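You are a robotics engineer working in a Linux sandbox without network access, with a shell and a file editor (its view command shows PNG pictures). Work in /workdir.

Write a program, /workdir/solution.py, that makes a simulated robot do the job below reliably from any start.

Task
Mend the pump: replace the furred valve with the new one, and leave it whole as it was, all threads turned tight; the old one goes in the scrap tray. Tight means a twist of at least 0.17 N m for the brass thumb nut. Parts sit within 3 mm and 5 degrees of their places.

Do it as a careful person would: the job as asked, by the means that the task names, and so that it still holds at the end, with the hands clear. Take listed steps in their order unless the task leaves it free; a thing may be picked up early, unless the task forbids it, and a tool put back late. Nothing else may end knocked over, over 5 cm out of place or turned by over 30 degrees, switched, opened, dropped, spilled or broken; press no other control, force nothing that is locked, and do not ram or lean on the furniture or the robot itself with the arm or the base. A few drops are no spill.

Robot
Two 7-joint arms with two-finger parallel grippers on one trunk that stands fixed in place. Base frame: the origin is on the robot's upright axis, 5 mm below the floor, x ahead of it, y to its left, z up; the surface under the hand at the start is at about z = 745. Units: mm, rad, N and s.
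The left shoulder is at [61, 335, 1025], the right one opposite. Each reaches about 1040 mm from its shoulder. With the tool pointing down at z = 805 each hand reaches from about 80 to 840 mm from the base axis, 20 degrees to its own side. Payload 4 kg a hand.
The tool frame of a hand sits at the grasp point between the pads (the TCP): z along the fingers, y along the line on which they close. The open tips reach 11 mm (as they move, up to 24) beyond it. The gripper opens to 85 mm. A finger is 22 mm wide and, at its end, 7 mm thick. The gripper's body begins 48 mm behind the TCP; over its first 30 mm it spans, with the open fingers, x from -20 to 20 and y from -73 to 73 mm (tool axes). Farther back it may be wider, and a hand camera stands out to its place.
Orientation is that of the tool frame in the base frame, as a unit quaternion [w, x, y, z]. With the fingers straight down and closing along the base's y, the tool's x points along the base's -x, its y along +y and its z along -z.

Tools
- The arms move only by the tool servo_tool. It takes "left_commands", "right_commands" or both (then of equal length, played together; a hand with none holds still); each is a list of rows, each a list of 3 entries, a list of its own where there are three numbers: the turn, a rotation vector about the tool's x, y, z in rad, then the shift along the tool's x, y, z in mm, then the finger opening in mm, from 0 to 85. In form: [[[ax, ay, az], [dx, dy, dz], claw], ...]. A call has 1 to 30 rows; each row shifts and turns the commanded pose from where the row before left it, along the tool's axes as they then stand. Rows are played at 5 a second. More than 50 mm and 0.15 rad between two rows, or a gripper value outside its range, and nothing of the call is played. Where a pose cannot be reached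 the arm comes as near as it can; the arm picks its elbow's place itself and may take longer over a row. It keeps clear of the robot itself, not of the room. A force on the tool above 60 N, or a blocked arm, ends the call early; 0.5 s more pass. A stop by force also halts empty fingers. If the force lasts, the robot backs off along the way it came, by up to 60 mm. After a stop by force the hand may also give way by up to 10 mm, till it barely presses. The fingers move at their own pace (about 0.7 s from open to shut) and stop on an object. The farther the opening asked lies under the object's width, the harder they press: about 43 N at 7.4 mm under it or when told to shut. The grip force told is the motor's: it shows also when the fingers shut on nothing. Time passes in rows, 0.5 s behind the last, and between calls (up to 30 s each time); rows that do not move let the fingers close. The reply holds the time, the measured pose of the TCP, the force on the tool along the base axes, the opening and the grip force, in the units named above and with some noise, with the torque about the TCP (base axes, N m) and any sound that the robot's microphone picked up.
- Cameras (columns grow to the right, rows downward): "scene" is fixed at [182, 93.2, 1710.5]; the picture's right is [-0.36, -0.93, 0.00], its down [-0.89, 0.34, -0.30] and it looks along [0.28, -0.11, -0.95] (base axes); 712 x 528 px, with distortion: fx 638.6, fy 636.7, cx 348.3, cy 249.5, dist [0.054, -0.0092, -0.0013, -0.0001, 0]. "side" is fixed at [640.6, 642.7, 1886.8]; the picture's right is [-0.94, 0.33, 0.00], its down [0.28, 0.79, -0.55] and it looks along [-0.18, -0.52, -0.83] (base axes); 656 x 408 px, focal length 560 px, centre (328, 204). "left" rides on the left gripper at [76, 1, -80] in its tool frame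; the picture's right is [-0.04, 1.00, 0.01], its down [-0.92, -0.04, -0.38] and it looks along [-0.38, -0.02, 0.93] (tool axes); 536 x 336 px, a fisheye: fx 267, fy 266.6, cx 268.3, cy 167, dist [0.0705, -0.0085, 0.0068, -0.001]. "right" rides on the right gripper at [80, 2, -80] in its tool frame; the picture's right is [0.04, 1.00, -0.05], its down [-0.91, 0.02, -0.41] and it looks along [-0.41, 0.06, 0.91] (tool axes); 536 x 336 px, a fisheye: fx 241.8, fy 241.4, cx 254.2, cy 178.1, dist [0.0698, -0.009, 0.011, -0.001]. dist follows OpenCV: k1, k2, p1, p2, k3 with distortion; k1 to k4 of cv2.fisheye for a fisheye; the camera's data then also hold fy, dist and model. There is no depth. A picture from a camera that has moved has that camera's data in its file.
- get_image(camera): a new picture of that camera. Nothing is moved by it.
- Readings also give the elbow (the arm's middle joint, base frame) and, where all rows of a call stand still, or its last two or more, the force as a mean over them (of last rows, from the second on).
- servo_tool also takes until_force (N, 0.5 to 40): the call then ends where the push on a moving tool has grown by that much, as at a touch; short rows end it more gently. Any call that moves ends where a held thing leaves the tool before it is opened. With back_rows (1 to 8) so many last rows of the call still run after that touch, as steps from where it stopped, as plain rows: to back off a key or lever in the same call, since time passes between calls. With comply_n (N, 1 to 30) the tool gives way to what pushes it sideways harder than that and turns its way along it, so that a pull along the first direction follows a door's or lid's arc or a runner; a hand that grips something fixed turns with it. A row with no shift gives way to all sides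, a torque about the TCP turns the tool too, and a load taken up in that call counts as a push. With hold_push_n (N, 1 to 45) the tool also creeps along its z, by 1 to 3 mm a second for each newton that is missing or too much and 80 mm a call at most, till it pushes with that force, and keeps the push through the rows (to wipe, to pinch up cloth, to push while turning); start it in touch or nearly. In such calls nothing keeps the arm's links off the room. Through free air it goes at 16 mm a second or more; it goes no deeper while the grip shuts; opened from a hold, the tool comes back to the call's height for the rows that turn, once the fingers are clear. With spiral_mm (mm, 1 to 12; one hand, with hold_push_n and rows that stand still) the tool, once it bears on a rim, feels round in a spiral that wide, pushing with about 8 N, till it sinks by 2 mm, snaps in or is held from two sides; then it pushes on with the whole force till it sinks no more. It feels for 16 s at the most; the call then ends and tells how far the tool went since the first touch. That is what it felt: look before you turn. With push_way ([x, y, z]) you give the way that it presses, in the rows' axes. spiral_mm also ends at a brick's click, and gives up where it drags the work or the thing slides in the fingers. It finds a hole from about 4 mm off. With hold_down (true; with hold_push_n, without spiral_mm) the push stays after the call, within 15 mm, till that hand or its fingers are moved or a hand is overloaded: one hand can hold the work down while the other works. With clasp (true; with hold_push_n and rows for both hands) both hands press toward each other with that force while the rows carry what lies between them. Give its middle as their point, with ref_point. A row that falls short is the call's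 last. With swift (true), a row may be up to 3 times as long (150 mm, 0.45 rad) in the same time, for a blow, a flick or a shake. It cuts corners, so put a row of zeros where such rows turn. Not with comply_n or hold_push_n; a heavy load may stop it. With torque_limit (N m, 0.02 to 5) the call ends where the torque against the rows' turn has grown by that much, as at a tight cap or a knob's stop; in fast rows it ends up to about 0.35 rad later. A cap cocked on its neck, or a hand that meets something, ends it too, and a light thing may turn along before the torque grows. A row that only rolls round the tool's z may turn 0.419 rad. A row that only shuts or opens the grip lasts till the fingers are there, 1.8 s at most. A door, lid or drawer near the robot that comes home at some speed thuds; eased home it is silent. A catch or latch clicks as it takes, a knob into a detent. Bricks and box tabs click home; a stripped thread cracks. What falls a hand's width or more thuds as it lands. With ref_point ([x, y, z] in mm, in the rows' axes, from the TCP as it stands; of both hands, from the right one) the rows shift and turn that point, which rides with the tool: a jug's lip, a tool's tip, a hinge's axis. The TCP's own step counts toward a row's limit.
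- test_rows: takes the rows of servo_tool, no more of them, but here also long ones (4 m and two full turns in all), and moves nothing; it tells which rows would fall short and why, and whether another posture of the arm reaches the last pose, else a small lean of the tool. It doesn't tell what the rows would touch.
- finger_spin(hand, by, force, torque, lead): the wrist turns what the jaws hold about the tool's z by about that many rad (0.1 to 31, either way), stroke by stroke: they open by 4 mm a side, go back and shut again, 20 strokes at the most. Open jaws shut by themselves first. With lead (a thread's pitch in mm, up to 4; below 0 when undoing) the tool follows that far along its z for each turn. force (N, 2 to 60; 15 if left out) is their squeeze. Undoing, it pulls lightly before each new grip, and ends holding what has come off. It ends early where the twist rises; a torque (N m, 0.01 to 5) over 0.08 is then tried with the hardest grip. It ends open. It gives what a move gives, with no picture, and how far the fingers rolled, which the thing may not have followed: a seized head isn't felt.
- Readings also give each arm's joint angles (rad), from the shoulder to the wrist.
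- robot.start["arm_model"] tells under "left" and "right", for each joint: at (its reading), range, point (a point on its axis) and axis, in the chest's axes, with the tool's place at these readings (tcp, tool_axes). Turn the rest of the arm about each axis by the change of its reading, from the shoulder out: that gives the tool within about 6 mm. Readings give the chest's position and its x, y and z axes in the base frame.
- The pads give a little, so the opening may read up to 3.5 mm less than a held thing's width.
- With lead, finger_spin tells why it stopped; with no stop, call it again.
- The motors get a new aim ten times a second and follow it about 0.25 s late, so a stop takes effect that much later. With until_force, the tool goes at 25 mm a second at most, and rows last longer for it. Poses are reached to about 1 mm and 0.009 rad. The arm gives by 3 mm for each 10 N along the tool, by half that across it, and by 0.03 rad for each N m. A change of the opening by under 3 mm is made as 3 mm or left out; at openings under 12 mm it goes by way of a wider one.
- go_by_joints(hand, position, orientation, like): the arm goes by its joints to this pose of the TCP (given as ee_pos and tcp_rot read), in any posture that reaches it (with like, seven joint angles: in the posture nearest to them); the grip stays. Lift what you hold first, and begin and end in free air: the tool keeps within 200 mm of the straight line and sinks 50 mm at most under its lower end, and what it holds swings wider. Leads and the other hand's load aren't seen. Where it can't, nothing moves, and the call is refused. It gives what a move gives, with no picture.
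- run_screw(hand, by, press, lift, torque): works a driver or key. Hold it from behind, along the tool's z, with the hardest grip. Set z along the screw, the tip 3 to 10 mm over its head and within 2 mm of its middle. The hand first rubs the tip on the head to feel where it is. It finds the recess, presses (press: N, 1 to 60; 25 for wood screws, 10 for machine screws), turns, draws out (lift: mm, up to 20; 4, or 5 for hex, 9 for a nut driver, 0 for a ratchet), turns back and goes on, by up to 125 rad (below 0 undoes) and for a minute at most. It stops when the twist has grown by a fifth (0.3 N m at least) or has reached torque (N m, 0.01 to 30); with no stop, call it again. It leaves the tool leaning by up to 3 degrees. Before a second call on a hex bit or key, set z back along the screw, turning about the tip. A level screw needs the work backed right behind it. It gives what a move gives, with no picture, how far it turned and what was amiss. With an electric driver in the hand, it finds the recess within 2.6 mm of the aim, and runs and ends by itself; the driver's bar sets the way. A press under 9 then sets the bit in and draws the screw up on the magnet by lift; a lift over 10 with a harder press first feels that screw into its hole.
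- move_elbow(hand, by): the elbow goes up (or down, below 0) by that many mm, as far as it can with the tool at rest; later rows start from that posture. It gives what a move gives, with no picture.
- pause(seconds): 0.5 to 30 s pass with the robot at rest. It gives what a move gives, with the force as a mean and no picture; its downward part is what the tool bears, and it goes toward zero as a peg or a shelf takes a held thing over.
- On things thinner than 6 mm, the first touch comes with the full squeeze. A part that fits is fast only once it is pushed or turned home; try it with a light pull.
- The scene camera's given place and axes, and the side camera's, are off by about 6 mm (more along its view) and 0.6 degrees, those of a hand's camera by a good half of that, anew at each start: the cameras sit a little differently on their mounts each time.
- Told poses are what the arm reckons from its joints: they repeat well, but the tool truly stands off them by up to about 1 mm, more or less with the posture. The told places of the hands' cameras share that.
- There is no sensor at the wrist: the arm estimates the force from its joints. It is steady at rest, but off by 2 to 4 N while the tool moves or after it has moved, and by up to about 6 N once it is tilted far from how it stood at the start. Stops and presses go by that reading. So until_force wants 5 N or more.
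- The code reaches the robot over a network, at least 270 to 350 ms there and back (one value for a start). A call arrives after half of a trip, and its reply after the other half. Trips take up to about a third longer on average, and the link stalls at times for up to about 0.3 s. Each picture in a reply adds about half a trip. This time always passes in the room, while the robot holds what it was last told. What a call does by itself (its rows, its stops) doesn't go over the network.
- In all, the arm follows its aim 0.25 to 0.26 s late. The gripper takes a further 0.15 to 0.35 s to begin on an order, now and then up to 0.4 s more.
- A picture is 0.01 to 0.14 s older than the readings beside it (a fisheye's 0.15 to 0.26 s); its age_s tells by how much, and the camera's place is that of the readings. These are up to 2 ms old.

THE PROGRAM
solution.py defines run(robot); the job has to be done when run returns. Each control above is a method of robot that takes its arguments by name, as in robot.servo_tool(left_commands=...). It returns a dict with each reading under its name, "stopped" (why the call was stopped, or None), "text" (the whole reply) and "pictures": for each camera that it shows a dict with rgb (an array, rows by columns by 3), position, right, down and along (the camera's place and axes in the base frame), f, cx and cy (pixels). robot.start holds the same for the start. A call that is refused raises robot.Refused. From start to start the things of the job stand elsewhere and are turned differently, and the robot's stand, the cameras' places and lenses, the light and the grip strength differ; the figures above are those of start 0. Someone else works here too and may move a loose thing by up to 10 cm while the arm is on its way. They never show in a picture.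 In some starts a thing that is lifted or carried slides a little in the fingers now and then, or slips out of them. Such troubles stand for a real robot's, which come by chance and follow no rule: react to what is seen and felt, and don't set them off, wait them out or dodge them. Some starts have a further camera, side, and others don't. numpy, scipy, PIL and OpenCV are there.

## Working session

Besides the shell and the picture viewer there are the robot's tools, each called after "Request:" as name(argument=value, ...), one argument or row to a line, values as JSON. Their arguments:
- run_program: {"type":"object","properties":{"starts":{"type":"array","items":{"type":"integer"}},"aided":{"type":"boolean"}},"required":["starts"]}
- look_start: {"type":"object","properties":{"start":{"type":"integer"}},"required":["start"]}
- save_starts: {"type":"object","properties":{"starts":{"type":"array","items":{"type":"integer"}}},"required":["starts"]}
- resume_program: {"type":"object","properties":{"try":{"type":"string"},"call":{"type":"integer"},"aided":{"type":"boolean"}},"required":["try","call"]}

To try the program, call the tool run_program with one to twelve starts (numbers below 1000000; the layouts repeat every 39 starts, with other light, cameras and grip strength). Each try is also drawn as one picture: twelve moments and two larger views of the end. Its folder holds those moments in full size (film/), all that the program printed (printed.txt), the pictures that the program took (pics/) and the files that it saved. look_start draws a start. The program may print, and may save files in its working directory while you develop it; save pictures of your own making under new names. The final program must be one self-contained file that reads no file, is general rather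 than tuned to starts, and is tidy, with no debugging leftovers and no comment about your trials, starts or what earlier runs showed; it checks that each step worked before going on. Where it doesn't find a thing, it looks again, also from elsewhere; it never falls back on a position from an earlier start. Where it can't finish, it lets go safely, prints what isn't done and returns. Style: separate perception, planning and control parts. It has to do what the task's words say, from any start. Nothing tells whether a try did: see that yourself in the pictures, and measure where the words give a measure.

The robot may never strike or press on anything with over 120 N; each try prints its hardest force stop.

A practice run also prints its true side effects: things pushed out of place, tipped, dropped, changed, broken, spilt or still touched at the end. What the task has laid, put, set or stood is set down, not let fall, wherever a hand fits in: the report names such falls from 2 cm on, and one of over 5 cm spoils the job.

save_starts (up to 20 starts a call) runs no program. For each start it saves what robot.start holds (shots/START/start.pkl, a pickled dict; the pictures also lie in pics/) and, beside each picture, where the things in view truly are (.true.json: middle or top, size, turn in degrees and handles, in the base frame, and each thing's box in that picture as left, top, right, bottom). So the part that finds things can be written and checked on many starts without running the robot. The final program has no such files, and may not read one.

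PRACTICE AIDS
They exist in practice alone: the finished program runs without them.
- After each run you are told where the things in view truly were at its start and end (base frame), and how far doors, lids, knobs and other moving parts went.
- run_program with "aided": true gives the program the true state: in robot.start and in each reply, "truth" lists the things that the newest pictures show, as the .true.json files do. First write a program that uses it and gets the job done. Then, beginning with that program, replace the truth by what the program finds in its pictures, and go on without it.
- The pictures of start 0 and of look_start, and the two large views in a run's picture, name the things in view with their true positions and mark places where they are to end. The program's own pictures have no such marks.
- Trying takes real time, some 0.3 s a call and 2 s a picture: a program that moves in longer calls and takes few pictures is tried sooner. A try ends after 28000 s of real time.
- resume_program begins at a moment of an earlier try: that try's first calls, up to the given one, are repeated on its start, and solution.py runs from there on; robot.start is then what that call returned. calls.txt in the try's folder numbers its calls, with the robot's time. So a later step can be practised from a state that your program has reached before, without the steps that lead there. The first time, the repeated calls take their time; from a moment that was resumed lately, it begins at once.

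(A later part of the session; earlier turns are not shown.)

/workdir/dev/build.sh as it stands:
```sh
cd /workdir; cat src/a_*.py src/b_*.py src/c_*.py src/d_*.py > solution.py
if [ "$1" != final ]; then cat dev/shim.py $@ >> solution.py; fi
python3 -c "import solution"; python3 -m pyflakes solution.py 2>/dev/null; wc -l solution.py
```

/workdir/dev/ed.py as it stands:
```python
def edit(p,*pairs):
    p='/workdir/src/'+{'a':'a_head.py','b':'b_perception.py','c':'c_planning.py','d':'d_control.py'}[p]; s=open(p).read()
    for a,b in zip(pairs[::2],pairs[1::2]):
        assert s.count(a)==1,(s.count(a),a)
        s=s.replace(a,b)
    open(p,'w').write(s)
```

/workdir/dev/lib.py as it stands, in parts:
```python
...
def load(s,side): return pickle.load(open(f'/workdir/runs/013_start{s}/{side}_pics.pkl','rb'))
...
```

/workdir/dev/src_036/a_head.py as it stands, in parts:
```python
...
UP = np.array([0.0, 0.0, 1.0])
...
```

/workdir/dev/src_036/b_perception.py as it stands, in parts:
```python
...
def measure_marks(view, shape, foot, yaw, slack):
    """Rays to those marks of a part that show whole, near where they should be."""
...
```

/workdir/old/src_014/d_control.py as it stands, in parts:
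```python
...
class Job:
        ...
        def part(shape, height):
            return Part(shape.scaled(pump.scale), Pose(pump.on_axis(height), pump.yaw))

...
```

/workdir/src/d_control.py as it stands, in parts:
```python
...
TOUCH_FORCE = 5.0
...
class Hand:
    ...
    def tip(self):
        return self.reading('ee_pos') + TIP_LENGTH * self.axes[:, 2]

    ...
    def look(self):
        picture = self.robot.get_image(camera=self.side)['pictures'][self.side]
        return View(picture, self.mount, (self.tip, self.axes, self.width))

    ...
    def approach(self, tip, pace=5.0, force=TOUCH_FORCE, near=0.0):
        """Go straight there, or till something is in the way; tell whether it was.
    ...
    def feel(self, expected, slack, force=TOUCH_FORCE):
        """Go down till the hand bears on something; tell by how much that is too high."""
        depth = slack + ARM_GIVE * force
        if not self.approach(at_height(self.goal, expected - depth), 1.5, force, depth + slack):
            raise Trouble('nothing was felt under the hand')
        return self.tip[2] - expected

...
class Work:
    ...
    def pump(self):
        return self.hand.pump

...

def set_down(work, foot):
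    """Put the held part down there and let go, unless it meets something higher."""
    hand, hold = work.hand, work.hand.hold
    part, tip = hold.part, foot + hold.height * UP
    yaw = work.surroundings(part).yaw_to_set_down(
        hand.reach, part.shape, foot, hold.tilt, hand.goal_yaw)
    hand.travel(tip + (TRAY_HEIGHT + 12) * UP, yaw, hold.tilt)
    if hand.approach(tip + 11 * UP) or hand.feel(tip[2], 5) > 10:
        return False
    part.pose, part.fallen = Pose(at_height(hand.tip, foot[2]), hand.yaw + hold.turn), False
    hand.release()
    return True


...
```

Request:
run_program(
  starts=[27301,27302,27304,27305,27306,27308,27310,27311,27312,27314,27315,27317],
)

```text
start 27301: the program ran to its end; ended at 1066 s after 354 calls; force stops 0; side effects: none; picture: runs/038_start27301/film.png
truly, at the start (base frame, mm): valve middle [573.0, 77.0, 752.0], turned 8.0 degrees; pump head middle [425.0, 36.0, 855.0], turned -87.0 degrees; brass thumb nut middle [464.0, 38.0, 854.0], turned 125.0 degrees; brass thumb nut middle [383.0, 72.0, 854.0], turned 112.0 degrees; brass thumb nut middle [388.0, -5.0, 855.0], turned 177.0 degrees; pump scrap top [396.0, -80.0, 744.0], turned 81.0 degrees; spacer tube middle [361.0, -228.0, 791.0], turned -88.0 degrees; spacer tube middle [363.0, -282.0, 791.0], turned -88.0 degrees; spacer tube middle [365.0, -335.0, 791.0], turned -88.0 degrees; scrap tray middle [396.0, -80.0, 752.0], turned 81.0 degrees; spacer holder middle [363.0, -282.0, 754.0], turned -88.0 degrees; vent dome middle [557.0, -267.0, 760.0], turned -103.0 degrees; sealing washer middle [288.0, -326.0, 744.0], turned -45.0 degrees
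truly, at the end (base frame, mm): valve middle [415.0, 35.0, 838.0], turned 33.0 degrees; pump head middle [425.0, 35.0, 855.0], turned -87.0 degrees; brass thumb nut middle [464.0, 38.0, 853.0], turned 61.0 degrees; brass thumb nut middle [383.0, 72.0, 853.0], turned 39.0 degrees; brass thumb nut middle [388.0, -5.0, 853.0], turned -139.0 degrees; furred valve middle [395.0, -79.0, 755.0], turned -87.0 degrees; pump scrap top [396.0, -80.0, 744.0], turned 81.0 degrees; vent base middle [523.0, -588.0, 788.0], turned -66.0 degrees; thumb nut middle [338.0, -488.0, 747.0], turned -139.0 degrees; fly screen middle [550.0, -779.0, 779.0], turned -64.0 degrees; sealing washer middle [331.0, -427.0, 744.0], turned -35.0 degrees; spacer tube middle [365.0, -335.0, 791.0], turned -88.0 degrees; fan wheel middle [438.0, -786.0, 750.0], turned -87.0 degrees; sealing washer middle [275.0, -451.0, 744.0], turned -28.0 degrees; white plug middle [657.0, 465.0, 746.0], turned -87.0 degrees; spacer tube middle [363.0, -282.0, 791.0], turned -88.0 degrees
The pump is mended.

start 27302: the program ran to its end; ended at 467 s after 151 calls; force stops 0; side effects: none; picture: runs/038_start27302/film.png
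truly, at the start (base frame, mm): valve middle [469.0, 100.0, 759.0], turned -46.0 degrees; pump head middle [504.0, -45.0, 860.0], turned -104.0 degrees; brass thumb nut middle [542.0, -55.0, 860.0], turned -61.0 degrees; brass thumb nut middle [476.0, 1.0, 861.0], turned -121.0 degrees; brass thumb nut middle [458.0, -73.0, 860.0], turned -52.0 degrees; pump scrap top [619.0, -118.0, 751.0], turned -69.0 degrees; spacer tube middle [390.0, -316.0, 797.0], turned -119.0 degrees; spacer tube middle [365.0, -361.0, 797.0], turned -119.0 degrees; spacer tube middle [340.0, -406.0, 797.0], turned -119.0 degrees; scrap tray middle [619.0, -118.0, 759.0], turned -69.0 degrees; spacer holder middle [365.0, -361.0, 761.0], turned -119.0 degrees; vent dome middle [527.0, -411.0, 766.0], turned -127.0 degrees
truly, at the end (base frame, mm): valve middle [469.0, 100.0, 759.0], turned -46.0 degrees; pump head middle [307.0, -285.0, 769.0], turned -107.0 degrees; brass thumb nut middle [619.0, 10.0, 755.0], turned -92.0 degrees; brass thumb nut middle [577.0, 65.0, 755.0], turned -76.0 degrees; brass thumb nut middle [379.0, -113.0, 755.0], turned -44.0 degrees; furred valve middle [495.0, -43.0, 844.0], turned -104.0 degrees; pump scrap top [619.0, -118.0, 751.0], turned -69.0 degrees; vent base middle [375.0, -651.0, 796.0], turned -158.0 degrees; spacer tube middle [340.0, -406.0, 797.0], turned -119.0 degrees; spacer tube middle [365.0, -361.0, 797.0], turned -119.0 degrees; vent dome middle [527.0, -411.0, 766.0], turned -127.0 degrees; leaflet middle [695.0, -698.0, 877.0], turned -115.0 degrees; spacer tube middle [390.0, -316.0, 797.0], turned -119.0 degrees; spacer holder middle [365.0, -361.0, 761.0], turned -119.0 degrees; sealing washer middle [263.0, -422.0, 751.0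], turned -105.0 degrees; fly screen middle [393.0, -844.0, 782.0], turned -142.0 degrees
Setback: there is no free place on the bench.
Setback: there is no free place on the bench.
Setback: there is no free place on the bench.
Setback: there is no free place on the bench.
Setback: there is no free place on the bench.
Setback: there is no free place on the bench.
Setback: there is no free place on the bench.
Setback: there is no free place on the bench.
Setback: there is no free place on the bench.
Setback: there is no free place on the bench.
Setback: there is no free place on the bench.
Setback: there is no free place on the bench.
Setback: there is no free place on the bench.
Setback: there is no free place on the bench.
Setback: there is no free place on the bench.
Setback: there is no free place on the bench.
Setback: there is no free place on the bench.
Setback: there is no free place on the bench.
Setback: there is no free place on the bench.
Setback: there is no free place on the bench.
Not done: take off the pump head; take out the furred valve; get the furred valve into the scrap tray; fit the new valve; fit the pump head; screw on thumb nut 1; screw on thumb nut 2; screw on thumb nut 3; see that the scrap tray is in its place; see that the furred valve is still in the tray.

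start 27304: the program ran to its end; ended at 1265 s after 429 calls; force stops 0; side effects: none; picture: runs/038_start27304/film.png
truly, at the start (base frame, mm): valve middle [445.0, 138.0, 748.0], turned -22.0 degrees; pump head middle [504.0, -4.0, 851.0], turned -52.0 degrees; brass thumb nut middle [535.0, 20.0, 851.0], turned 6.0 degrees; brass thumb nut middle [450.0, 2.0, 851.0], turned 56.0 degrees; brass thumb nut middle [497.0, -58.0, 851.0], turned -87.0 degrees; pump scrap top [589.0, -115.0, 741.0], turned -40.0 degrees; spacer tube middle [629.0, -346.0, 789.0], turned -18.0 degrees; spacer tube middle [680.0, -362.0, 789.0], turned -18.0 degrees; scrap tray middle [589.0, -115.0, 749.0], turned -40.0 degrees; sealing washer middle [603.0, -408.0, 741.0], turned -22.0 degrees; spacer tube middle [731.0, -379.0, 789.0], turned -18.0 degrees; spacer holder middle [680.0, -362.0, 751.0], turned -18.0 degrees; red plug middle [496.0, 426.0, 743.0], turned -52.0 degrees; sealing washer middle [634.0, -463.0, 741.0], turned -31.0 degrees; white plug middle [453.0, 481.0, 743.0], turned -52.0 degrees
truly, at the end (base frame, mm): valve middle [497.0, -10.0, 834.0], turned -52.0 degrees; pump head middle [504.0, -4.0, 851.0], turned -52.0 degrees; brass thumb nut middle [535.0, 20.0, 849.0], turned 23.0 degrees; brass thumb nut middle [450.0, 2.0, 849.0], turned 59.0 degrees; brass thumb nut middle [497.0, -58.0, 849.0], turned 112.0 degrees; furred valve middle [587.0, -115.0, 752.0], turned -52.0 degrees; pump scrap top [589.0, -115.0, 741.0], turned -40.0 degrees; white plug middle [453.0, 481.0, 743.0], turned -52.0 degrees; red plug middle [496.0, 426.0, 743.0], turned -52.0 degrees; sealing washer middle [634.0, -463.0, 741.0], turned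 -31.0 degrees; sealing washer middle [603.0, -408.0, 741.0], turned -22.0 degrees; spacer tube middle [629.0, -346.0, 789.0], turned -18.0 degrees; spacer tube middle [680.0, -362.0, 789.0], turned -18.0 degrees
Setback: the pump head slipped out of the fingers.
Setback: the thumb nut is no longer where it was.
Setback: the thumb nut slipped out of the fingers.
Setback: the thumb nut lay upside down.
The pump is mended.

start 27305: the program ran to its end; ended at 1212 s after 398 calls; force stops 0; side effects: none; picture: runs/038_start27305/film.png
truly, at the start (base frame, mm): valve middle [370.0, 76.0, 745.0], turned 179.0 degrees; pump head middle [471.0, -47.0, 849.0], turned -84.0 degrees; brass thumb nut middle [510.0, -43.0, 847.0], turned -84.0 degrees; brass thumb nut middle [428.0, -13.0, 847.0], turned -84.0 degrees; brass thumb nut middle [436.0, -90.0, 849.0], turned 97.0 degrees; pump scrap top [486.0, -183.0, 737.0], turned -93.0 degrees; spacer tube middle [396.0, -420.0, 780.0], turned -45.0 degrees; scrap tray middle [486.0, -183.0, 745.0], turned -93.0 degrees; spacer tube middle [431.0, -454.0, 780.0], turned -45.0 degrees; sealing washer middle [348.0, -379.0, 737.0], turned -88.0 degrees; red plug middle [692.0, 322.0, 739.0], turned -84.0 degrees
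truly, at the end (base frame, mm): valve middle [462.0, -48.0, 832.0], turned 156.0 degrees; pump head middle [471.0, -47.0, 849.0], turned -84.0 degrees; brass thumb nut middle [510.0, -43.0, 847.0], turned 177.0 degrees; brass thumb nut middle [428.0, -13.0, 847.0], turned -89.0 degrees; brass thumb nut middle [436.0, -90.0, 847.0], turned -167.0 degrees; furred valve middle [486.0, -183.0, 749.0], turned -84.0 degrees; pump scrap top [486.0, -183.0, 737.0], turned -93.0 degrees; spacer tube middle [465.0, -489.0, 780.0], turned -45.0 degrees; spacer tube middle [431.0, -454.0, 780.0], turned -45.0 degrees; thumb nut middle [416.0, -567.0, 740.0], turned -101.0 degrees; spacer tube middle [396.0, -420.0, 780.0], turned -45.0 degrees; sealing washer middle [381.0, -508.0, 737.0], turned -89.0 degrees; spacer holder middle [431.0, -454.0, 746.0], turned -45.0 degrees; vent base middle [562.0, -648.0, 782.0], turned -114.0 degrees; sealing washer middle [343.0, -465.0, 737.0], turned -88.0 degrees; sealing washer middle [348.0, -379.0, 737.0], turned -88.0 degrees
Setback: the pump head is no longer where it was.
The pump is mended.

start 27306: the program ran to its end; ended at 2957 s after 1152 calls; force stops 0; side effects: none; picture: runs/038_start27306/film.png
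truly, at the start (base frame, mm): valve middle [428.0, 21.0, 750.0], turned -141.0 degrees; pump head middle [495.0, -59.0, 852.0], turned -99.0 degrees; brass thumb nut middle [533.0, -65.0, 851.0], turned -99.0 degrees; brass thumb nut middle [463.0, -15.0, 851.0], turned -99.0 degrees; brass thumb nut middle [451.0, -90.0, 851.0], turned -99.0 degrees; pump scrap top [584.0, -171.0, 743.0], turned 131.0 degrees; spacer tube middle [373.0, -404.0, 786.0], turned -96.0 degrees; scrap tray middle [584.0, -171.0, 751.0], turned 131.0 degrees; spacer tube middle [368.0, -453.0, 786.0], turned -96.0 degrees; sealing washer middle [275.0, -352.0, 743.0], turned -125.0 degrees
truly, at the end (base frame, mm): valve middle [486.0, -57.0, 836.0], turned -159.0 degrees; pump head middle [496.0, -59.0, 852.0], turned -99.0 degrees; brass thumb nut middle [533.0, -65.0, 851.0], turned -14.0 degrees; brass thumb nut middle [797.0, 413.0, 751.0], turned -132.0 degrees; brass thumb nut middle [451.0, -90.0, 851.0], turned -172.0 degrees; furred valve middle [585.0, -168.0, 754.0], turned -98.0 degrees; pump scrap top [584.0, -171.0, 743.0], turned 131.0 degrees; spacer tube middle [362.0, -501.0, 786.0], turned -96.0 degrees; spacer tube middle [368.0, -453.0, 786.0], turned -96.0 degrees; vent base middle [464.0, -627.0, 787.0], turned -137.0 degrees; spacer tube middle [373.0, -404.0, 786.0], turned -96.0 degrees; thumb nut middle [309.0, -626.0, 746.0], turned -66.0 degrees; sealing washer middle [312.0, -549.0, 743.0], turned -70.0 degrees; spacer holder middle [368.0, -453.0, 751.0], turned -96.0 degrees; vent dome middle [557.0, -429.0, 758.0], turned -55.0 degrees; sealing washer middle [309.0, -435.0, 743.0], turned -57.0 degrees
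Setback: nothing was felt under the hand.
Setback: the pump head slipped out of the fingers.
Setback: a thumb nut jammed before it was down.
Setback: the thumb nut slipped out of the fingers.
Setback: the thumb nut lay upside down.
Setback: the thumb nut slipped out of the fingers.
Setback: the thumb nut is not to be seen.
Setback: the thumb nut is not to be seen.
Setback: the thumb nut is not to be seen.
Setback: the thumb nut is not to be seen.
Setback: the thumb nut is not to be seen.
Setback: the thumb nut is not to be seen.
Setback: the thumb nut is not to be seen.
Setback: the thumb nut is not to be seen.
Setback: the thumb nut is not to be seen.
Not done: screw on thumb nut 2.

start 27308: the program ran to its end; ended at 1103 s after 364 calls; force stops 0; side effects: none; picture: runs/038_start27308/film.png
truly, at the start (base frame, mm): valve middle [573.0, -28.0, 757.0], turned 67.0 degrees; pump head middle [492.0, -109.0, 854.0], turned -98.0 degrees; brass thumb nut middle [529.0, -114.0, 853.0], turned -98.0 degrees; brass thumb nut middle [460.0, -68.0, 854.0], turned -156.0 degrees; brass thumb nut middle [450.0, -140.0, 853.0], turned -98.0 degrees; pump scrap top [512.0, -243.0, 749.0], turned 92.0 degrees; spacer tube middle [372.0, -443.0, 791.0], turned -70.0 degrees; scrap tray middle [512.0, -243.0, 757.0], turned 92.0 degrees; spacer tube middle [388.0, -488.0, 791.0], turned -70.0 degrees; spacer tube middle [404.0, -532.0, 791.0], turned -70.0 degrees; spacer holder middle [388.0, -488.0, 758.0], turned -70.0 degrees; sealing washer middle [306.0, -443.0, 749.0], turned -106.0 degrees; vent dome middle [567.0, -498.0, 765.0], turned -77.0 degrees; sealing washer middle [274.0, -499.0, 749.0], turned -102.0 degrees; sealing washer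 middle [311.0, -562.0, 749.0], turned -125.0 degrees; leaflet middle [823.0, -204.0, 880.0], turned -95.0 degrees
truly, at the end (base frame, mm): valve middle [484.0, -108.0, 839.0], turned 82.0 degrees; pump head middle [493.0, -109.0, 854.0], turned -98.0 degrees; brass thumb nut middle [529.0, -114.0, 853.0], turned -149.0 degrees; brass thumb nut middle [460.0, -68.0, 853.0], turned 118.0 degrees; brass thumb nut middle [450.0, -140.0, 853.0], turned 112.0 degrees; furred valve middle [511.0, -243.0, 760.0], turned -98.0 degrees; pump scrap top [512.0, -243.0, 749.0], turned 92.0 degrees; spacer tube middle [404.0, -532.0, 791.0], turned -70.0 degrees; spacer tube middle [388.0, -488.0, 791.0], turned -70.0 degrees; spacer tube middle [372.0, -443.0, 791.0], turned -70.0 degrees; vent base middle [468.0, -677.0, 794.0], turned -124.0 degrees; spacer holder middle [388.0, -488.0, 758.0], turned -70.0 degrees; sealing washer middle [311.0, -562.0, 749.0], turned -125.0 degrees; vent dome middle [567.0, -498.0, 765.0], turned -77.0 degrees; thumb nut middle [311.0, -704.0, 753.0], turned -133.0 degrees; sealing washer middle [274.0, -499.0, 749.0], turned -102.0 degrees
The pump is mended.

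start 27310: the program ran to its end; ended at 1118 s after 376 calls; force stops 0; side effects: none; picture: runs/038_start27310/film.png
truly, at the start (base frame, mm): valve middle [469.0, 77.0, 743.0], turned -162.0 degrees; pump head middle [545.0, -78.0, 848.0], turned -76.0 degrees; brass thumb nut middle [584.0, -68.0, 847.0], turned -76.0 degrees; brass thumb nut middle [497.0, -50.0, 847.0], turned -76.0 degrees; brass thumb nut middle [515.0, -125.0, 847.0], turned -76.0 degrees; pump scrap top [681.0, -105.0, 735.0], turned 34.0 degrees; spacer tube middle [587.0, -414.0, 782.0], turned -105.0 degrees; spacer tube middle [574.0, -465.0, 782.0], turned -105.0 degrees; spacer tube middle [560.0, -515.0, 782.0], turned -105.0 degrees; sealing washer middle [505.0, -469.0, 735.0], turned -72.0 degrees; spacer holder middle [574.0, -465.0, 745.0], turned -105.0 degrees; sealing washer middle [488.0, -521.0, 735.0], turned -77.0 degrees
truly, at the end (base frame, mm): valve middle [535.0, -80.0, 831.0], turned -136.0 degrees; pump head middle [545.0, -78.0, 848.0], turned -76.0 degrees; brass thumb nut middle [584.0, -68.0, 847.0], turned 41.0 degrees; brass thumb nut middle [497.0, -50.0, 847.0], turned 38.0 degrees; brass thumb nut middle [515.0, -125.0, 847.0], turned 90.0 degrees; furred valve middle [680.0, -106.0, 747.0], turned -76.0 degrees; pump scrap top [681.0, -105.0, 735.0], turned 34.0 degrees; spacer tube middle [560.0, -515.0, 782.0], turned -105.0 degrees; spacer tube middle [574.0, -465.0, 782.0], turned -105.0 degrees; sealing washer middle [488.0, -521.0, 735.0], turned -77.0 degrees; sealing washer middle [505.0, -469.0, 735.0], turned -72.0 degrees; sealing washer middle [549.0, -641.0, 735.0], turned -40.0 degrees; thumb nut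 middle [542.0, -693.0, 739.0], turned -32.0 degrees; spacer tube middle [587.0, -414.0, 782.0], turned -105.0 degrees; spacer holder middle [574.0, -465.0, 745.0], turned -105.0 degrees; vent base middle [719.0, -657.0, 780.0], turned -35.0 degrees
The pump is mended.

start 27311: the program ran to its end; ended at 1011 s after 352 calls; force stops 0; side effects: none; picture: runs/038_start27311/film.png
truly, at the start (base frame, mm): valve middle [524.0, -142.0, 761.0], turned 61.0 degrees; pump head middle [412.0, -74.0, 863.0], turned -91.0 degrees; brass thumb nut middle [451.0, -74.0, 863.0], turned -135.0 degrees; brass thumb nut middle [374.0, -35.0, 863.0], turned 156.0 degrees; brass thumb nut middle [372.0, -111.0, 863.0], turned -23.0 degrees; pump scrap top [298.0, -176.0, 753.0], turned 37.0 degrees; spacer tube middle [345.0, -397.0, 798.0], turned -91.0 degrees; spacer tube middle [344.0, -448.0, 798.0], turned -91.0 degrees; spacer tube middle [343.0, -498.0, 798.0], turned -91.0 degrees; vent dome middle [535.0, -426.0, 768.0], turned -48.0 degrees; spacer holder middle [344.0, -448.0, 762.0], turned -91.0 degrees; scrap tray middle [298.0, -176.0, 761.0], turned 37.0 degrees; sealing washer middle [277.0, -485.0, 753.0], turned -97.0 degrees; sealing washer middle [229.0, -459.0, 753.0], turned -85.0 degrees; red plug middle [676.0, 266.0, 756.0], turned -91.0 degrees
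truly, at the end (base frame, mm): valve middle [404.0, -73.0, 847.0], turned 89.0 degrees; pump head middle [413.0, -73.0, 863.0], turned -91.0 degrees; brass thumb nut middle [451.0, -74.0, 862.0], turned 108.0 degrees; brass thumb nut middle [374.0, -35.0, 862.0], turned 49.0 degrees; brass thumb nut middle [372.0, -111.0, 862.0], turned -60.0 degrees; furred valve middle [299.0, -175.0, 765.0], turned -71.0 degrees; pump scrap top [298.0, -176.0, 753.0], turned 37.0 degrees; spacer tube middle [343.0, -498.0, 798.0], turned -91.0 degrees; spacer tube middle [344.0, -448.0, 798.0], turned -91.0 degrees; vent base middle [436.0, -683.0, 798.0], turned -132.0 degrees; spacer tube middle [345.0, -397.0, 798.0], turned -91.0 degrees; spacer holder middle [344.0, -448.0, 762.0], turned -91.0 degrees; vent dome middle [535.0, -426.0, 768.0], turned -48.0 degrees; sealing washer middle [277.0, -485.0, 753.0], turned -97.0 degrees; sealing washer middle [245.0, -577.0, 753.0], turned -143.0 degrees; thumb nut middle [239.0, -635.0, 757.0], turned -113.0 degrees
Setback: the fingers missed the thumb nut.
The pump is mended.

start 27312: the program ran to its end; ended at 1231 s after 400 calls; force stops 0; side effects: none; picture: runs/038_start27312/film.png
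truly, at the start (base frame, mm): valve middle [420.0, 72.0, 748.0], turned -114.0 degrees; pump head middle [528.0, 65.0, 851.0], turned -83.0 degrees; brass thumb nut middle [567.0, 69.0, 849.0], turned -83.0 degrees; brass thumb nut middle [485.0, 98.0, 851.0], turned 90.0 degrees; brass thumb nut middle [493.0, 22.0, 851.0], turned 77.0 degrees; pump scrap top [537.0, -107.0, 740.0], turned -85.0 degrees; spacer tube middle [499.0, -255.0, 786.0], turned -83.0 degrees; spacer tube middle [505.0, -307.0, 786.0], turned -83.0 degrees; scrap tray middle [537.0, -107.0, 749.0], turned -85.0 degrees; spacer tube middle [511.0, -359.0, 786.0], turned -83.0 degrees; sealing washer middle [441.0, -311.0, 740.0], turned -46.0 degrees; spacer holder middle [505.0, -307.0, 750.0], turned -83.0 degrees; sealing washer middle [407.0, -385.0, 740.0], turned -99.0 degrees
truly, at the end (base frame, mm): valve middle [519.0, 63.0, 834.0], turned -143.0 degrees; pump head middle [528.0, 65.0, 851.0], turned -83.0 degrees; brass thumb nut middle [567.0, 69.0, 849.0], turned -150.0 degrees; brass thumb nut middle [485.0, 98.0, 849.0], turned 56.0 degrees; brass thumb nut middle [493.0, 22.0, 849.0], turned 40.0 degrees; furred valve middle [537.0, -107.0, 752.0], turned -83.0 degrees; pump scrap top [537.0, -107.0, 740.0], turned -85.0 degrees; thumb nut middle [487.0, -518.0, 744.0], turned -72.0 degrees; spacer tube middle [511.0, -359.0, 786.0], turned -83.0 degrees; sealing washer middle [461.0, -413.0, 740.0], turned -51.0 degrees; sealing washer middle [407.0, -385.0, 740.0], turned -99.0 degrees; vent base middle [634.0, -515.0, 785.0], turned -79.0 degrees; spacer tube middle [505.0, -307.0, 786.0], turned -83.0 degrees; fan wheel middle [588.0, -755.0, 746.0], turned -83.0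 degrees; sealing washer middle [441.0, -311.0, 740.0], turned -46.0 degrees; spacer holder middle [505.0, -307.0, 750.0], turned -83.0 degrees
Setback: the fingers missed the thumb nut.
The pump is mended.

start 27314: the program ran to its end; ended at 1122 s after 364 calls; force stops 0; side effects: none; picture: runs/038_start27314/film.png
truly, at the start (base frame, mm): valve middle [375.0, 154.0, 754.0], turned 173.0 degrees; pump head middle [483.0, 62.0, 854.0], turned -85.0 degrees; brass thumb nut middle [520.0, 65.0, 852.0], turned -85.0 degrees; brass thumb nut middle [442.0, 95.0, 854.0], turned -177.0 degrees; brass thumb nut middle [448.0, 22.0, 853.0], turned 177.0 degrees; pump scrap top [354.0, 16.0, 746.0], turned 3.0 degrees; spacer tube middle [447.0, -203.0, 792.0], turned -120.0 degrees; spacer tube middle [421.0, -247.0, 792.0], turned -120.0 degrees; leaflet middle [756.0, 84.0, 877.0], turned -86.0 degrees; spacer tube middle [395.0, -291.0, 792.0], turned -120.0 degrees; scrap tray middle [354.0, 16.0, 754.0], turned 3.0 degrees; red plug middle [710.0, 427.0, 749.0], turned -85.0 degrees; spacer holder middle [421.0, -247.0, 756.0], turned -120.0 degrees; white plug middle [704.0, 497.0, 749.0], turned -85.0 degrees
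truly, at the end (base frame, mm): valve middle [474.0, 60.0, 838.0], turned 155.0 degrees; pump head middle [483.0, 61.0, 854.0], turned -85.0 degrees; brass thumb nut middle [520.0, 65.0, 852.0], turned -96.0 degrees; brass thumb nut middle [442.0, 95.0, 852.0], turned -76.0 degrees; brass thumb nut middle [448.0, 22.0, 852.0], turned -144.0 degrees; furred valve middle [354.0, 16.0, 758.0], turned -85.0 degrees; pump scrap top [354.0, 16.0, 746.0], turned 3.0 degrees; thumb nut middle [370.0, -519.0, 750.0], turned -90.0 degrees; sealing washer middle [400.0, -484.0, 746.0], turned -92.0 degrees; vent base middle [571.0, -526.0, 791.0], turned -128.0 degrees; fly screen middle [614.0, -708.0, 776.0], turned -35.0 degrees; fan wheel middle [517.0, -760.0, 752.0], turned -85.0 degrees; sealing washer middle [345.0, -374.0, 746.0], turned -124.0 degrees; spacer tube middle [395.0, -291.0, 792.0], turned -120.0 degrees; sealing washer middle [336.0, -328.0, 746.0], turned -92.0 degrees; white plug middle [704.0, 497.0, 749.0], turned -85.0 degrees
Setback: the fingers missed the new valve.
The pump is mended.

start 27315: the program ran to its end; ended at 1163 s after 368 calls; force stops 0; side effects: none; picture: runs/038_start27315/film.png
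truly, at the start (base frame, mm): valve middle [467.0, 175.0, 747.0], turned 108.0 degrees; pump head middle [488.0, -2.0, 846.0], turned -93.0 degrees; brass thumb nut middle [526.0, -4.0, 845.0], turned -93.0 degrees; brass thumb nut middle [453.0, 37.0, 845.0], turned -161.0 degrees; brass thumb nut middle [449.0, -36.0, 846.0], turned -98.0 degrees; pump scrap top [380.0, -135.0, 740.0], turned -60.0 degrees; scrap tray middle [380.0, -135.0, 748.0], turned -60.0 degrees; spacer tube middle [402.0, -318.0, 787.0], turned -76.0 degrees; spacer tube middle [414.0, -369.0, 787.0], turned -76.0 degrees; sealing washer middle [327.0, -308.0, 740.0], turned -93.0 degrees; vent dome middle [575.0, -328.0, 756.0], turned -107.0 degrees; spacer tube middle [427.0, -420.0, 787.0], turned -76.0 degrees; spacer holder middle [414.0, -369.0, 750.0], turned -76.0 degrees; sealing washer middle [298.0, -380.0, 740.0], turned -57.0 degrees; red plug middle [764.0, 329.0, 743.0], turned -93.0 degrees; white plug middle [768.0, 398.0, 743.0], turned -93.0 degrees
truly, at the end (base frame, mm): valve middle [480.0, -1.0, 830.0], turned 85.0 degrees; pump head middle [489.0, -1.0, 846.0], turned -93.0 degrees; brass thumb nut middle [526.0, -4.0, 845.0], turned -19.0 degrees; brass thumb nut middle [453.0, 37.0, 845.0], turned -22.0 degrees; brass thumb nut middle [449.0, -36.0, 845.0], turned -88.0 degrees; furred valve middle [383.0, -136.0, 751.0], turned -113.0 degrees; pump scrap top [380.0, -135.0, 740.0], turned -60.0 degrees; spacer tube middle [427.0, -420.0, 787.0], turned -76.0 degrees; vent base middle [444.0, -610.0, 785.0], turned -87.0 degrees; thumb nut middle [334.0, -537.0, 744.0], turned -143.0 degrees; spacer tube middle [414.0, -369.0, 787.0], turned -76.0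 degrees; sealing washer middle [291.0, -477.0, 740.0], turned -150.0 degrees; spacer tube middle [402.0, -318.0, 787.0], turned -76.0 degrees; spacer holder middle [414.0, -369.0, 750.0], turned -76.0 degrees; fly screen middle [546.0, -809.0, 774.0], turned -103.0 degrees; fan wheel middle [408.0, -820.0, 746.0], turned -93.0 degrees
The pump is mended.

start 27317: the program ran to its end; ended at 1093 s after 354 calls; force stops 0; side effects: none; picture: runs/038_start27317/film.png
truly, at the start (base frame, mm): valve middle [494.0, 126.0, 757.0], turned 166.0 degrees; pump head middle [579.0, 2.0, 857.0], turned -76.0 degrees; brass thumb nut middle [616.0, 11.0, 856.0], turned 178.0 degrees; brass thumb nut middle [534.0, 30.0, 856.0], turned -76.0 degrees; brass thumb nut middle [551.0, -43.0, 856.0], turned -76.0 degrees; pump scrap top [572.0, -159.0, 750.0], turned 146.0 degrees; spacer tube middle [603.0, -304.0, 796.0], turned -76.0 degrees; scrap tray middle [572.0, -159.0, 758.0], turned 146.0 degrees; spacer tube middle [615.0, -354.0, 796.0], turned -76.0 degrees; sealing washer middle [533.0, -338.0, 750.0], turned -55.0 degrees; red plug middle [749.0, 398.0, 752.0], turned -76.0 degrees
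truly, at the end (base frame, mm): valve middle [571.0, 0.0, 841.0], turned 164.0 degrees; pump head middle [579.0, 2.0, 857.0], turned -76.0 degrees; brass thumb nut middle [616.0, 11.0, 856.0], turned 88.0 degrees; brass thumb nut middle [534.0, 30.0, 856.0], turned -105.0 degrees; brass thumb nut middle [551.0, -43.0, 856.0], turned -170.0 degrees; furred valve middle [571.0, -158.0, 761.0], turned -76.0 degrees; pump scrap top [572.0, -159.0, 750.0], turned 146.0 degrees; sealing washer middle [529.0, -538.0, 750.0], turned -66.0 degrees; thumb nut middle [611.0, -552.0, 753.0], turned -96.0 degrees; spacer tube middle [627.0, -405.0, 796.0], turned -76.0 degrees; sealing washer middle [524.0, -390.0, 750.0], turned -77.0 degrees; spacer tube middle [615.0, -354.0, 796.0], turned -76.0 degrees; sealing washer middle [533.0, -338.0, 750.0], turned -55.0 degrees; spacer tube middle [603.0, -304.0, 796.0], turned -76.0 degrees; spacer holder middle [615.0, -354.0, 759.0], turned -76.0 degrees
The pump is mended.
```

View /workdir/runs/038_start27302/film.png

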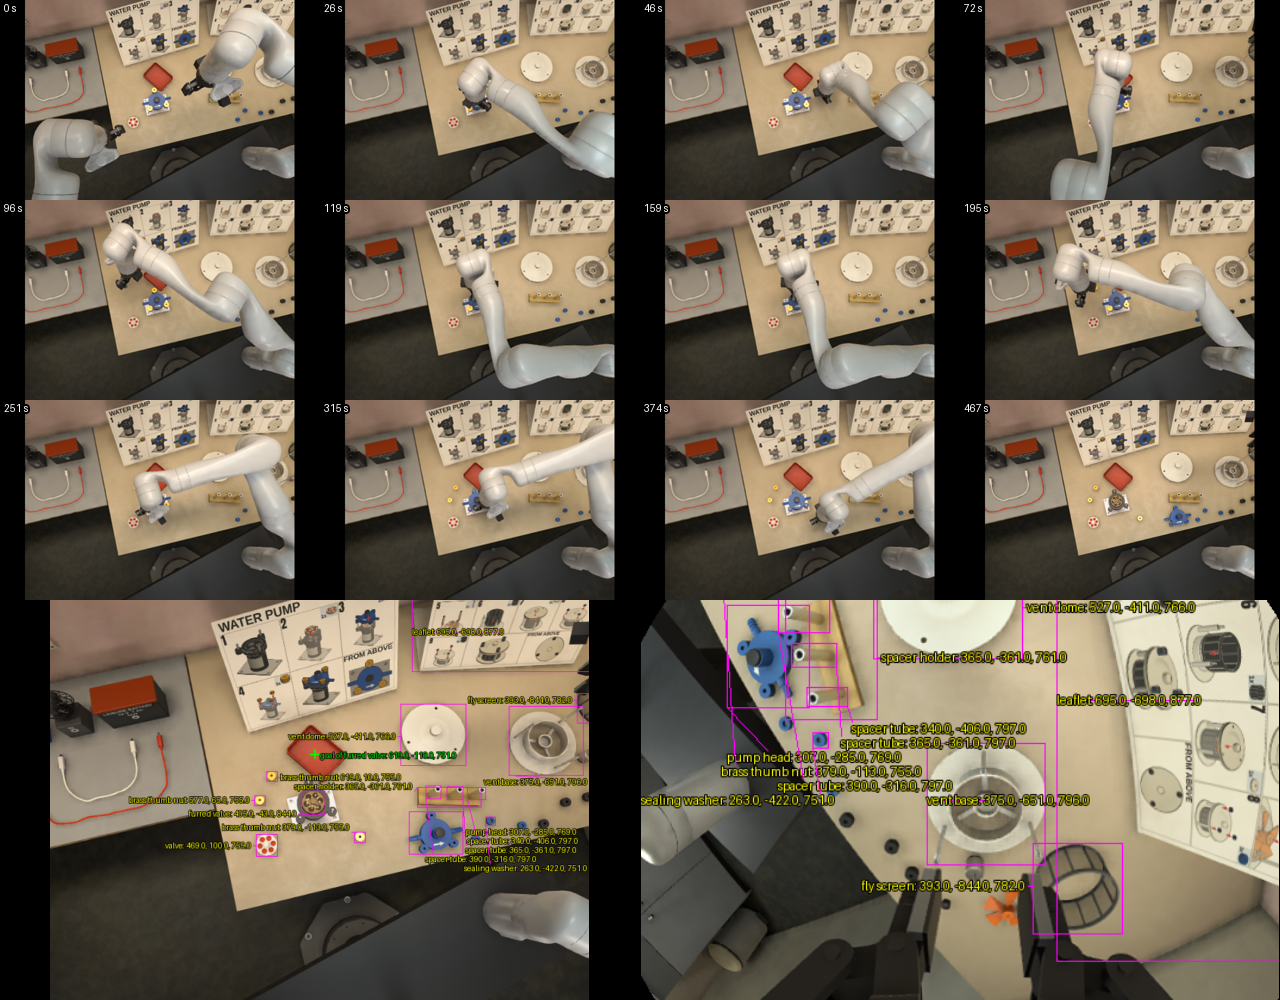

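```bash
cd /workdir && cp -r src dev/src_038 && tail -24 runs/038_start27302/calls.txt | tr '\n' ';'; python3 - <<'E'
import json,glob
for f in sorted(glob.glob('runs/038_start27302/pics/*.json'))[-8:]:
    d=json.load(open(f)); print(f[-14:], d.get('position'))
E
sh dev/build.sh
```

```text
128 402.7 s servo_tool;129 406.0 s servo_tool;130 408.1 s servo_tool;131 409.3 s servo_tool;132 413.1 s servo_tool;133 415.1 s servo_tool;134 416.3 s servo_tool;135 421.0 s servo_tool;136 423.1 s servo_tool;137 424.3 s servo_tool;138 429.7 s servo_tool;139 431.7 s servo_tool;140 432.9 s servo_tool;141 438.8 s servo_tool;142 440.9 s servo_tool;143 442.2 s servo_tool;144 448.6 s servo_tool;145 450.5 s servo_tool;146 452.4 s servo_tool;147 453.6 s servo_tool;148 460.1 s servo_tool;149 461.4 s servo_tool;150 462.7 s servo_tool;151 466.8 s servo_tool;/044_left.json [586.1, -91.8, 1015.0]
/046_left.json [597.7, -16.4, 1085.4]
/049_left.json [520.6, 16.4, 1015.3]
/051_left.json [479.0, 59.9, 1025.4]
059_right.json [696.5, 45.1, 1017.4]
096_right.json [628.7, 132.4, 1018.6]
126_right.json [296.3, -130.4, 1018.6]
160_right.json [450.6, -287.5, 1018.4]
1968 solution.py
```

Request:
run_program(
  starts=[27302,27306],
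)

```text
start 27302: the program ran to its end; ended at 1215 s after 423 calls; force stops 0; side effects: none; picture: runs/039_start27302/film.png
truly, at the start (base frame, mm): valve middle [469.0, 100.0, 759.0], turned -46.0 degrees; pump head middle [504.0, -45.0, 860.0], turned -104.0 degrees; brass thumb nut middle [542.0, -55.0, 860.0], turned -61.0 degrees; brass thumb nut middle [476.0, 1.0, 861.0], turned -121.0 degrees; brass thumb nut middle [458.0, -73.0, 860.0], turned -52.0 degrees; pump scrap top [619.0, -118.0, 751.0], turned -69.0 degrees; spacer tube middle [390.0, -316.0, 797.0], turned -119.0 degrees; spacer tube middle [365.0, -361.0, 797.0], turned -119.0 degrees; spacer tube middle [340.0, -406.0, 797.0], turned -119.0 degrees; scrap tray middle [619.0, -118.0, 759.0], turned -69.0 degrees; spacer holder middle [365.0, -361.0, 761.0], turned -119.0 degrees; vent dome middle [527.0, -411.0, 766.0], turned -127.0 degrees
truly, at the end (base frame, mm): valve middle [496.0, -43.0, 844.0], turned -44.0 degrees; pump head middle [504.0, -45.0, 860.0], turned -104.0 degrees; brass thumb nut middle [542.0, -55.0, 859.0], turned -40.0 degrees; brass thumb nut middle [476.0, 1.0, 859.0], turned 8.0 degrees; brass thumb nut middle [458.0, -73.0, 859.0], turned -26.0 degrees; furred valve middle [619.0, -118.0, 763.0], turned -104.0 degrees; pump scrap top [619.0, -118.0, 751.0], turned -69.0 degrees; vent base middle [375.0, -651.0, 796.0], turned -158.0 degrees; spacer tube middle [340.0, -406.0, 797.0], turned -119.0 degrees; spacer tube middle [365.0, -361.0, 797.0], turned -119.0 degrees; vent dome middle [527.0, -411.0, 766.0], turned -127.0 degrees; leaflet middle [695.0, -698.0, 877.0], turned -115.0 degrees; spacer tube middle [390.0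, -316.0, 797.0], turned -119.0 degrees; spacer holder middle [365.0, -361.0, 761.0], turned -119.0 degrees; sealing washer middle [263.0, -422.0, 751.0], turned -105.0 degrees; fly screen middle [393.0, -844.0, 782.0], turned -142.0 degrees
Setback: the thumb nut slipped out of the fingers.
Setback: the thumb nut slipped out of the fingers.
Setback: the thumb nut lay upside down.
The pump is mended.
real 1141 s, clock 1215, calls 423

start 27306: the program ran to its end; ended at 1142 s after 376 calls; force stops 0; side effects: none; picture: runs/039_start27306/film.png
truly, at the start (base frame, mm): valve middle [428.0, 21.0, 750.0], turned -141.0 degrees; pump head middle [495.0, -59.0, 852.0], turned -99.0 degrees; brass thumb nut middle [533.0, -65.0, 851.0], turned -99.0 degrees; brass thumb nut middle [463.0, -15.0, 851.0], turned -99.0 degrees; brass thumb nut middle [451.0, -90.0, 851.0], turned -99.0 degrees; pump scrap top [584.0, -171.0, 743.0], turned 131.0 degrees; spacer tube middle [373.0, -404.0, 786.0], turned -96.0 degrees; scrap tray middle [584.0, -171.0, 751.0], turned 131.0 degrees; spacer tube middle [368.0, -453.0, 786.0], turned -96.0 degrees; sealing washer middle [275.0, -352.0, 743.0], turned -125.0 degrees
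truly, at the end (base frame, mm): valve middle [486.0, -57.0, 836.0], turned -158.0 degrees; pump head middle [495.0, -58.0, 852.0], turned -99.0 degrees; brass thumb nut middle [533.0, -65.0, 851.0], turned 162.0 degrees; brass thumb nut middle [463.0, -15.0, 851.0], turned 135.0 degrees; brass thumb nut middle [451.0, -90.0, 851.0], turned 129.0 degrees; furred valve middle [585.0, -168.0, 754.0], turned -99.0 degrees; pump scrap top [584.0, -171.0, 743.0], turned 131.0 degrees; spacer tube middle [362.0, -501.0, 786.0], turned -96.0 degrees; spacer tube middle [368.0, -453.0, 786.0], turned -96.0 degrees; vent base middle [464.0, -627.0, 787.0], turned -137.0 degrees; spacer tube middle [373.0, -404.0, 786.0], turned -96.0 degrees; thumb nut middle [309.0, -626.0, 746.0], turned -66.0 degrees; sealing washer middle [312.0, -549.0, 743.0], turned -70.0 degrees; spacer holder middle [368.0, -453.0, 751.0], turned -96.0 degrees; vent dome middle [557.0, -429.0, 758.0], turned -55.0 degrees; sealing washer middle [309.0, -435.0, 743.0], turned -57.0 degrees
The pump is mended.
real 1125 s, clock 1142, calls 376
```

```bash
cd /workdir && cat > solution.py <<'E'
import cv2, numpy as np
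def run(robot):
    s=robot.start
    print([l[:150] for l in s['text'].split('\n') if not l.startswith(('chest','left_','right_'))])
    side='right' if s['right_ee_pos'][2]<s['left_ee_pos'][2] else 'left'
    for k in ('ee_pos','tcp_rot','ft_force','gripper_width'): print(k,s[side+'_'+k])
    r=robot.get_image(camera=side); cv2.imwrite('a.png',r['pictures'][side]['rgb'][...,::-1])
    for t in r['truth']:
        if t['name'] in('pump head','brass thumb nut'): print(t['name'],t['centre'],t['yaw'],t['tilt'])
E
sed -n 116,128p runs/038_start27302/calls.txt | tr '\n' ';'
```

```text
116 369.3 s servo_tool;117 370.7 s servo_tool;118 373.9 s servo_tool;119 375.6 s servo_tool;120 378.5 s servo_tool;121 379.8 s servo_tool;122 386.6 s servo_tool;123 390.8 s servo_tool;124 391.1 s get_image;125 397.1 s servo_tool;126 399.3 s servo_tool;127 400.7 s servo_tool;128 402.7 s servo_tool;
```

Request:
resume_program(
  try="038_start27302",
  call=128,
  aided=true,
)

```text
start 27302: the program ran to its end; ended at 403 s after 1 calls; force stops 0; side effects: pump head is still touched; picture: runs/040_start27302/film.png
truly, at the start (base frame, mm): valve middle [469.0, 100.0, 759.0], turned -46.0 degrees; pump head middle [504.0, -45.0, 860.0], turned -104.0 degrees; brass thumb nut middle [542.0, -55.0, 860.0], turned -61.0 degrees; brass thumb nut middle [476.0, 1.0, 861.0], turned -121.0 degrees; brass thumb nut middle [458.0, -73.0, 860.0], turned -52.0 degrees; pump scrap top [619.0, -118.0, 751.0], turned -69.0 degrees; spacer tube middle [390.0, -316.0, 797.0], turned -119.0 degrees; spacer tube middle [365.0, -361.0, 797.0], turned -119.0 degrees; spacer tube middle [340.0, -406.0, 797.0], turned -119.0 degrees; scrap tray middle [619.0, -118.0,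 759.0], turned -69.0 degrees; spacer holder middle [365.0, -361.0, 761.0], turned -119.0 degrees; vent dome middle [527.0, -411.0, 766.0], turned -127.0 degrees
truly, at the end (base frame, mm): valve middle [469.0, 100.0, 759.0], turned -46.0 degrees; pump head middle [505.0, -46.0, 871.0], turned -104.0 degrees; brass thumb nut middle [619.0, 10.0, 755.0], turned -92.0 degrees; brass thumb nut middle [577.0, 65.0, 755.0], turned -76.0 degrees; brass thumb nut middle [379.0, -113.0, 755.0], turned -44.0 degrees; pump scrap top [619.0, -118.0, 751.0], turned -69.0 degrees; scrap tray middle [619.0, -118.0, 759.0], turned -69.0 degrees; spacer tube middle [390.0, -316.0, 797.0], turned -119.0 degrees; leaflet middle [810.0, -208.0, 877.0], turned -100.0 degrees; spacer tube middle [365.0, -361.0, 797.0], turned -119.0 degrees; spacer holder middle [365.0, -361.0, 761.0], turned -119.0 degrees; vent dome middle [527.0, -411.0, 766.0], turned -127.0 degrees; spacer tube middle [340.0, -406.0, 797.0], turned -119.0 degrees; sealing washer middle [241.0, -365.0, 751.0], turned -87.0 degrees
['clock: 402.7', "right joints allow a turn about the tool's z of: [4.014, -3.665]"]
ee_pos [495.6, -44.2, 906.9]
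tcp_rot [0.0, 0.922, 0.387, 0.0]
ft_force [0.1, -2.9, -0.6]
gripper_width 26.3
pump head [505.0, -46.0, 871.0] -104.0 0
brass thumb nut [619.0, 10.0, 755.0] -92.0 0
brass thumb nut [577.0, 65.0, 755.0] -76.0 0
brass thumb nut [379.0, -113.0, 755.0] -44.0 0
```

```bash
cd /workdir/dev && python3 - <<'E'
from ed import edit
edit('d','''def set_down(work, foot):''','''def hangs_lower(hand, by):
    """Whether the held part has left its place in the fingers, and can have slid so far."""
    hold, shape = hand.hold, hand.hold.part.shape
    return by < shape.height - hold.height and not measure_marks(
        hand.look(), shape, hand.tip - hold.height * UP, hand.yaw + hold.turn, 2.5)


def set_down(work, foot):''','''    if hand.approach(tip + 11 * UP) or hand.feel(tip[2], 5) > 10:
        return False
''','''    is_high = hand.approach(tip + 11 * UP) or hand.feel(tip[2], 5) > 10
    if is_high and not hangs_lower(hand, hand.tip[2] - tip[2]):
        return False
''')
E
cd .. ; python3 - <<'E'
import re
for r in ('038','039'):
    L=[l.split() for l in open(f'runs/{r}_start27306/calls.txt') if l[0].isdigit()]
    t=[0]+[float(l[1]) for l in L]
    print(r,' '.join(('['+l[0]+']' if l[3]=='get_image' else '%.0f'%(t[i+1]-t[i])) for i,l in enumerate(L[:(400 if r=='038' else 150)])))
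E
```

```text
038 6 2 [3] 1 [5] 3 [7] 3 [9] 3 [11] 3 [13] 3 [15] 3 [17] 3 2 2 3 8 4 [24] 1 [26] 3 [28] 3 [30] 3 [32] 3 [34] 3 [36] 3 [38] 2 4 2 2 4 3 7 5 1 [48] 3 1 [51] 3 [53] 3 [55] 3 [57] 3 [59] 3 [61] 2 3 5 5 1 [67] 6 2 1 5 1 7 5 1 7 5 1 7 5 1 7 5 1 7 5 1 7 5 1 7 5 1 1 4 2 3 1 4 [100] 2 [102] 7 2 2 6 1 7 5 1 7 5 1 7 5 1 7 5 1 8 5 1 7 5 1 7 5 1 1 1 7 5 1 1 3 2 3 1 4 [140] 7 4 2 2 5 1 7 5 1 7 5 1 7 5 1 7 5 1 7 5 1 7 5 1 7 5 1 1 3 2 3 1 7 5 [175] 7 2 2 2 6 [181] 7 2 1 2 3 2 3 2 4 1 1 2 2 [195] 2 2 3 1 3 [201] 4 [203] 2 [205] 2 [207] 3 [209] 6 [211] 2 [213] 3 [215] 2 2 2 1 3 [221] 4 1 3 [225] 2 [227] 2 [229] 8 1 [232] 2 [234] 7 4 [237] 1 2 2 1 4 [243] 6 1 3 2 2 [249] 6 [251] 2 [253] 5 [255] 2 2 1 1 4 [261] 3 5 1 8 5 8 7 7 5 7 7 7 5 7 5 7 2 3 1 1 1 2 1 1 2 3 1 2 1 1 2 2 7 2 2 1 5 1 7 5 1 7 5 1 7 5 1 7 5 1 7 5 1 7 5 1 7 5 1 2 4 2 3 1 3 [327] 5 [329] 2 [331] 5 [333] 2 2 2 1 2 2 [340] 4 [342] 2 [344] 7 [346] 6 [348] 7 1 2 2 2 5 2 2 2 2 3 [360] 5 [362] 2 [364] 5 1 2 2 2 5 2 3 1 4 [375] 4 [377] 2 [379] 5 [381] 2 2 2 1 4 [387] 3 6 1 7 5 7 8 7 6 7 5 7 5
039 7 2 [3] 1 [5] 3 [7] 3 [9] 3 [11] 3 [13] 3 [15] 3 [17] 3 4 2 3 5 3 7 5 2 [27] 3 [29] 3 [31] 3 [33] 3 [35] 3 [37] 3 [39] 2 3 5 5 1 [45] 6 1 2 1 1 5 1 7 5 1 7 5 1 7 5 1 7 5 1 7 5 1 7 5 1 7 5 1 1 3 2 3 1 4 [80] 2 1 [83] 7 2 1 6 1 7 5 1 7 5 1 7 5 1 7 5 1 7 5 1 7 5 1 7 5 1 1 3 2 1 3 2 7 4 [118] 3 2 2 6 1 7 5 1 8 5 1 7 5 1 7 5 1 7 5 1 7 5 1 7 5 1 1 4 2 3 2 7
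```

```bash
cd /workdir/dev && python3 - <<'E'
from ed import edit
edit('d','''force=TOUCH_FORCE, near=0.0):''','''force=TOUCH_FORCE):''',
'''so a stop that is not `near` counts only if it comes again.''','''so a stop counts only if it comes again.''',
'''if left < near + 0.5 or''','''if left < 0.5 or''',
''', 1.5, force, depth + slack):''',''', 1.5, force):''')
E
cat > x10.py <<'E'


_th=take_hold; _done=[]
def take_hold(work,part,yaw):
    if part is work.head and not _done and int(work.pump.foot[0]/20)%2:
        _done.append(1); s=part.shape; part.shape=replace(s,grip_height=s.grip_height+15); print('high grip')
        try: _th(work,part,yaw)
        finally: part.shape=s
        work.hand.hold.height-=15
    else: _th(work,part,yaw)
E
cd .. && sh dev/build.sh dev/x10.py
```

```text
1986 solution.py
```

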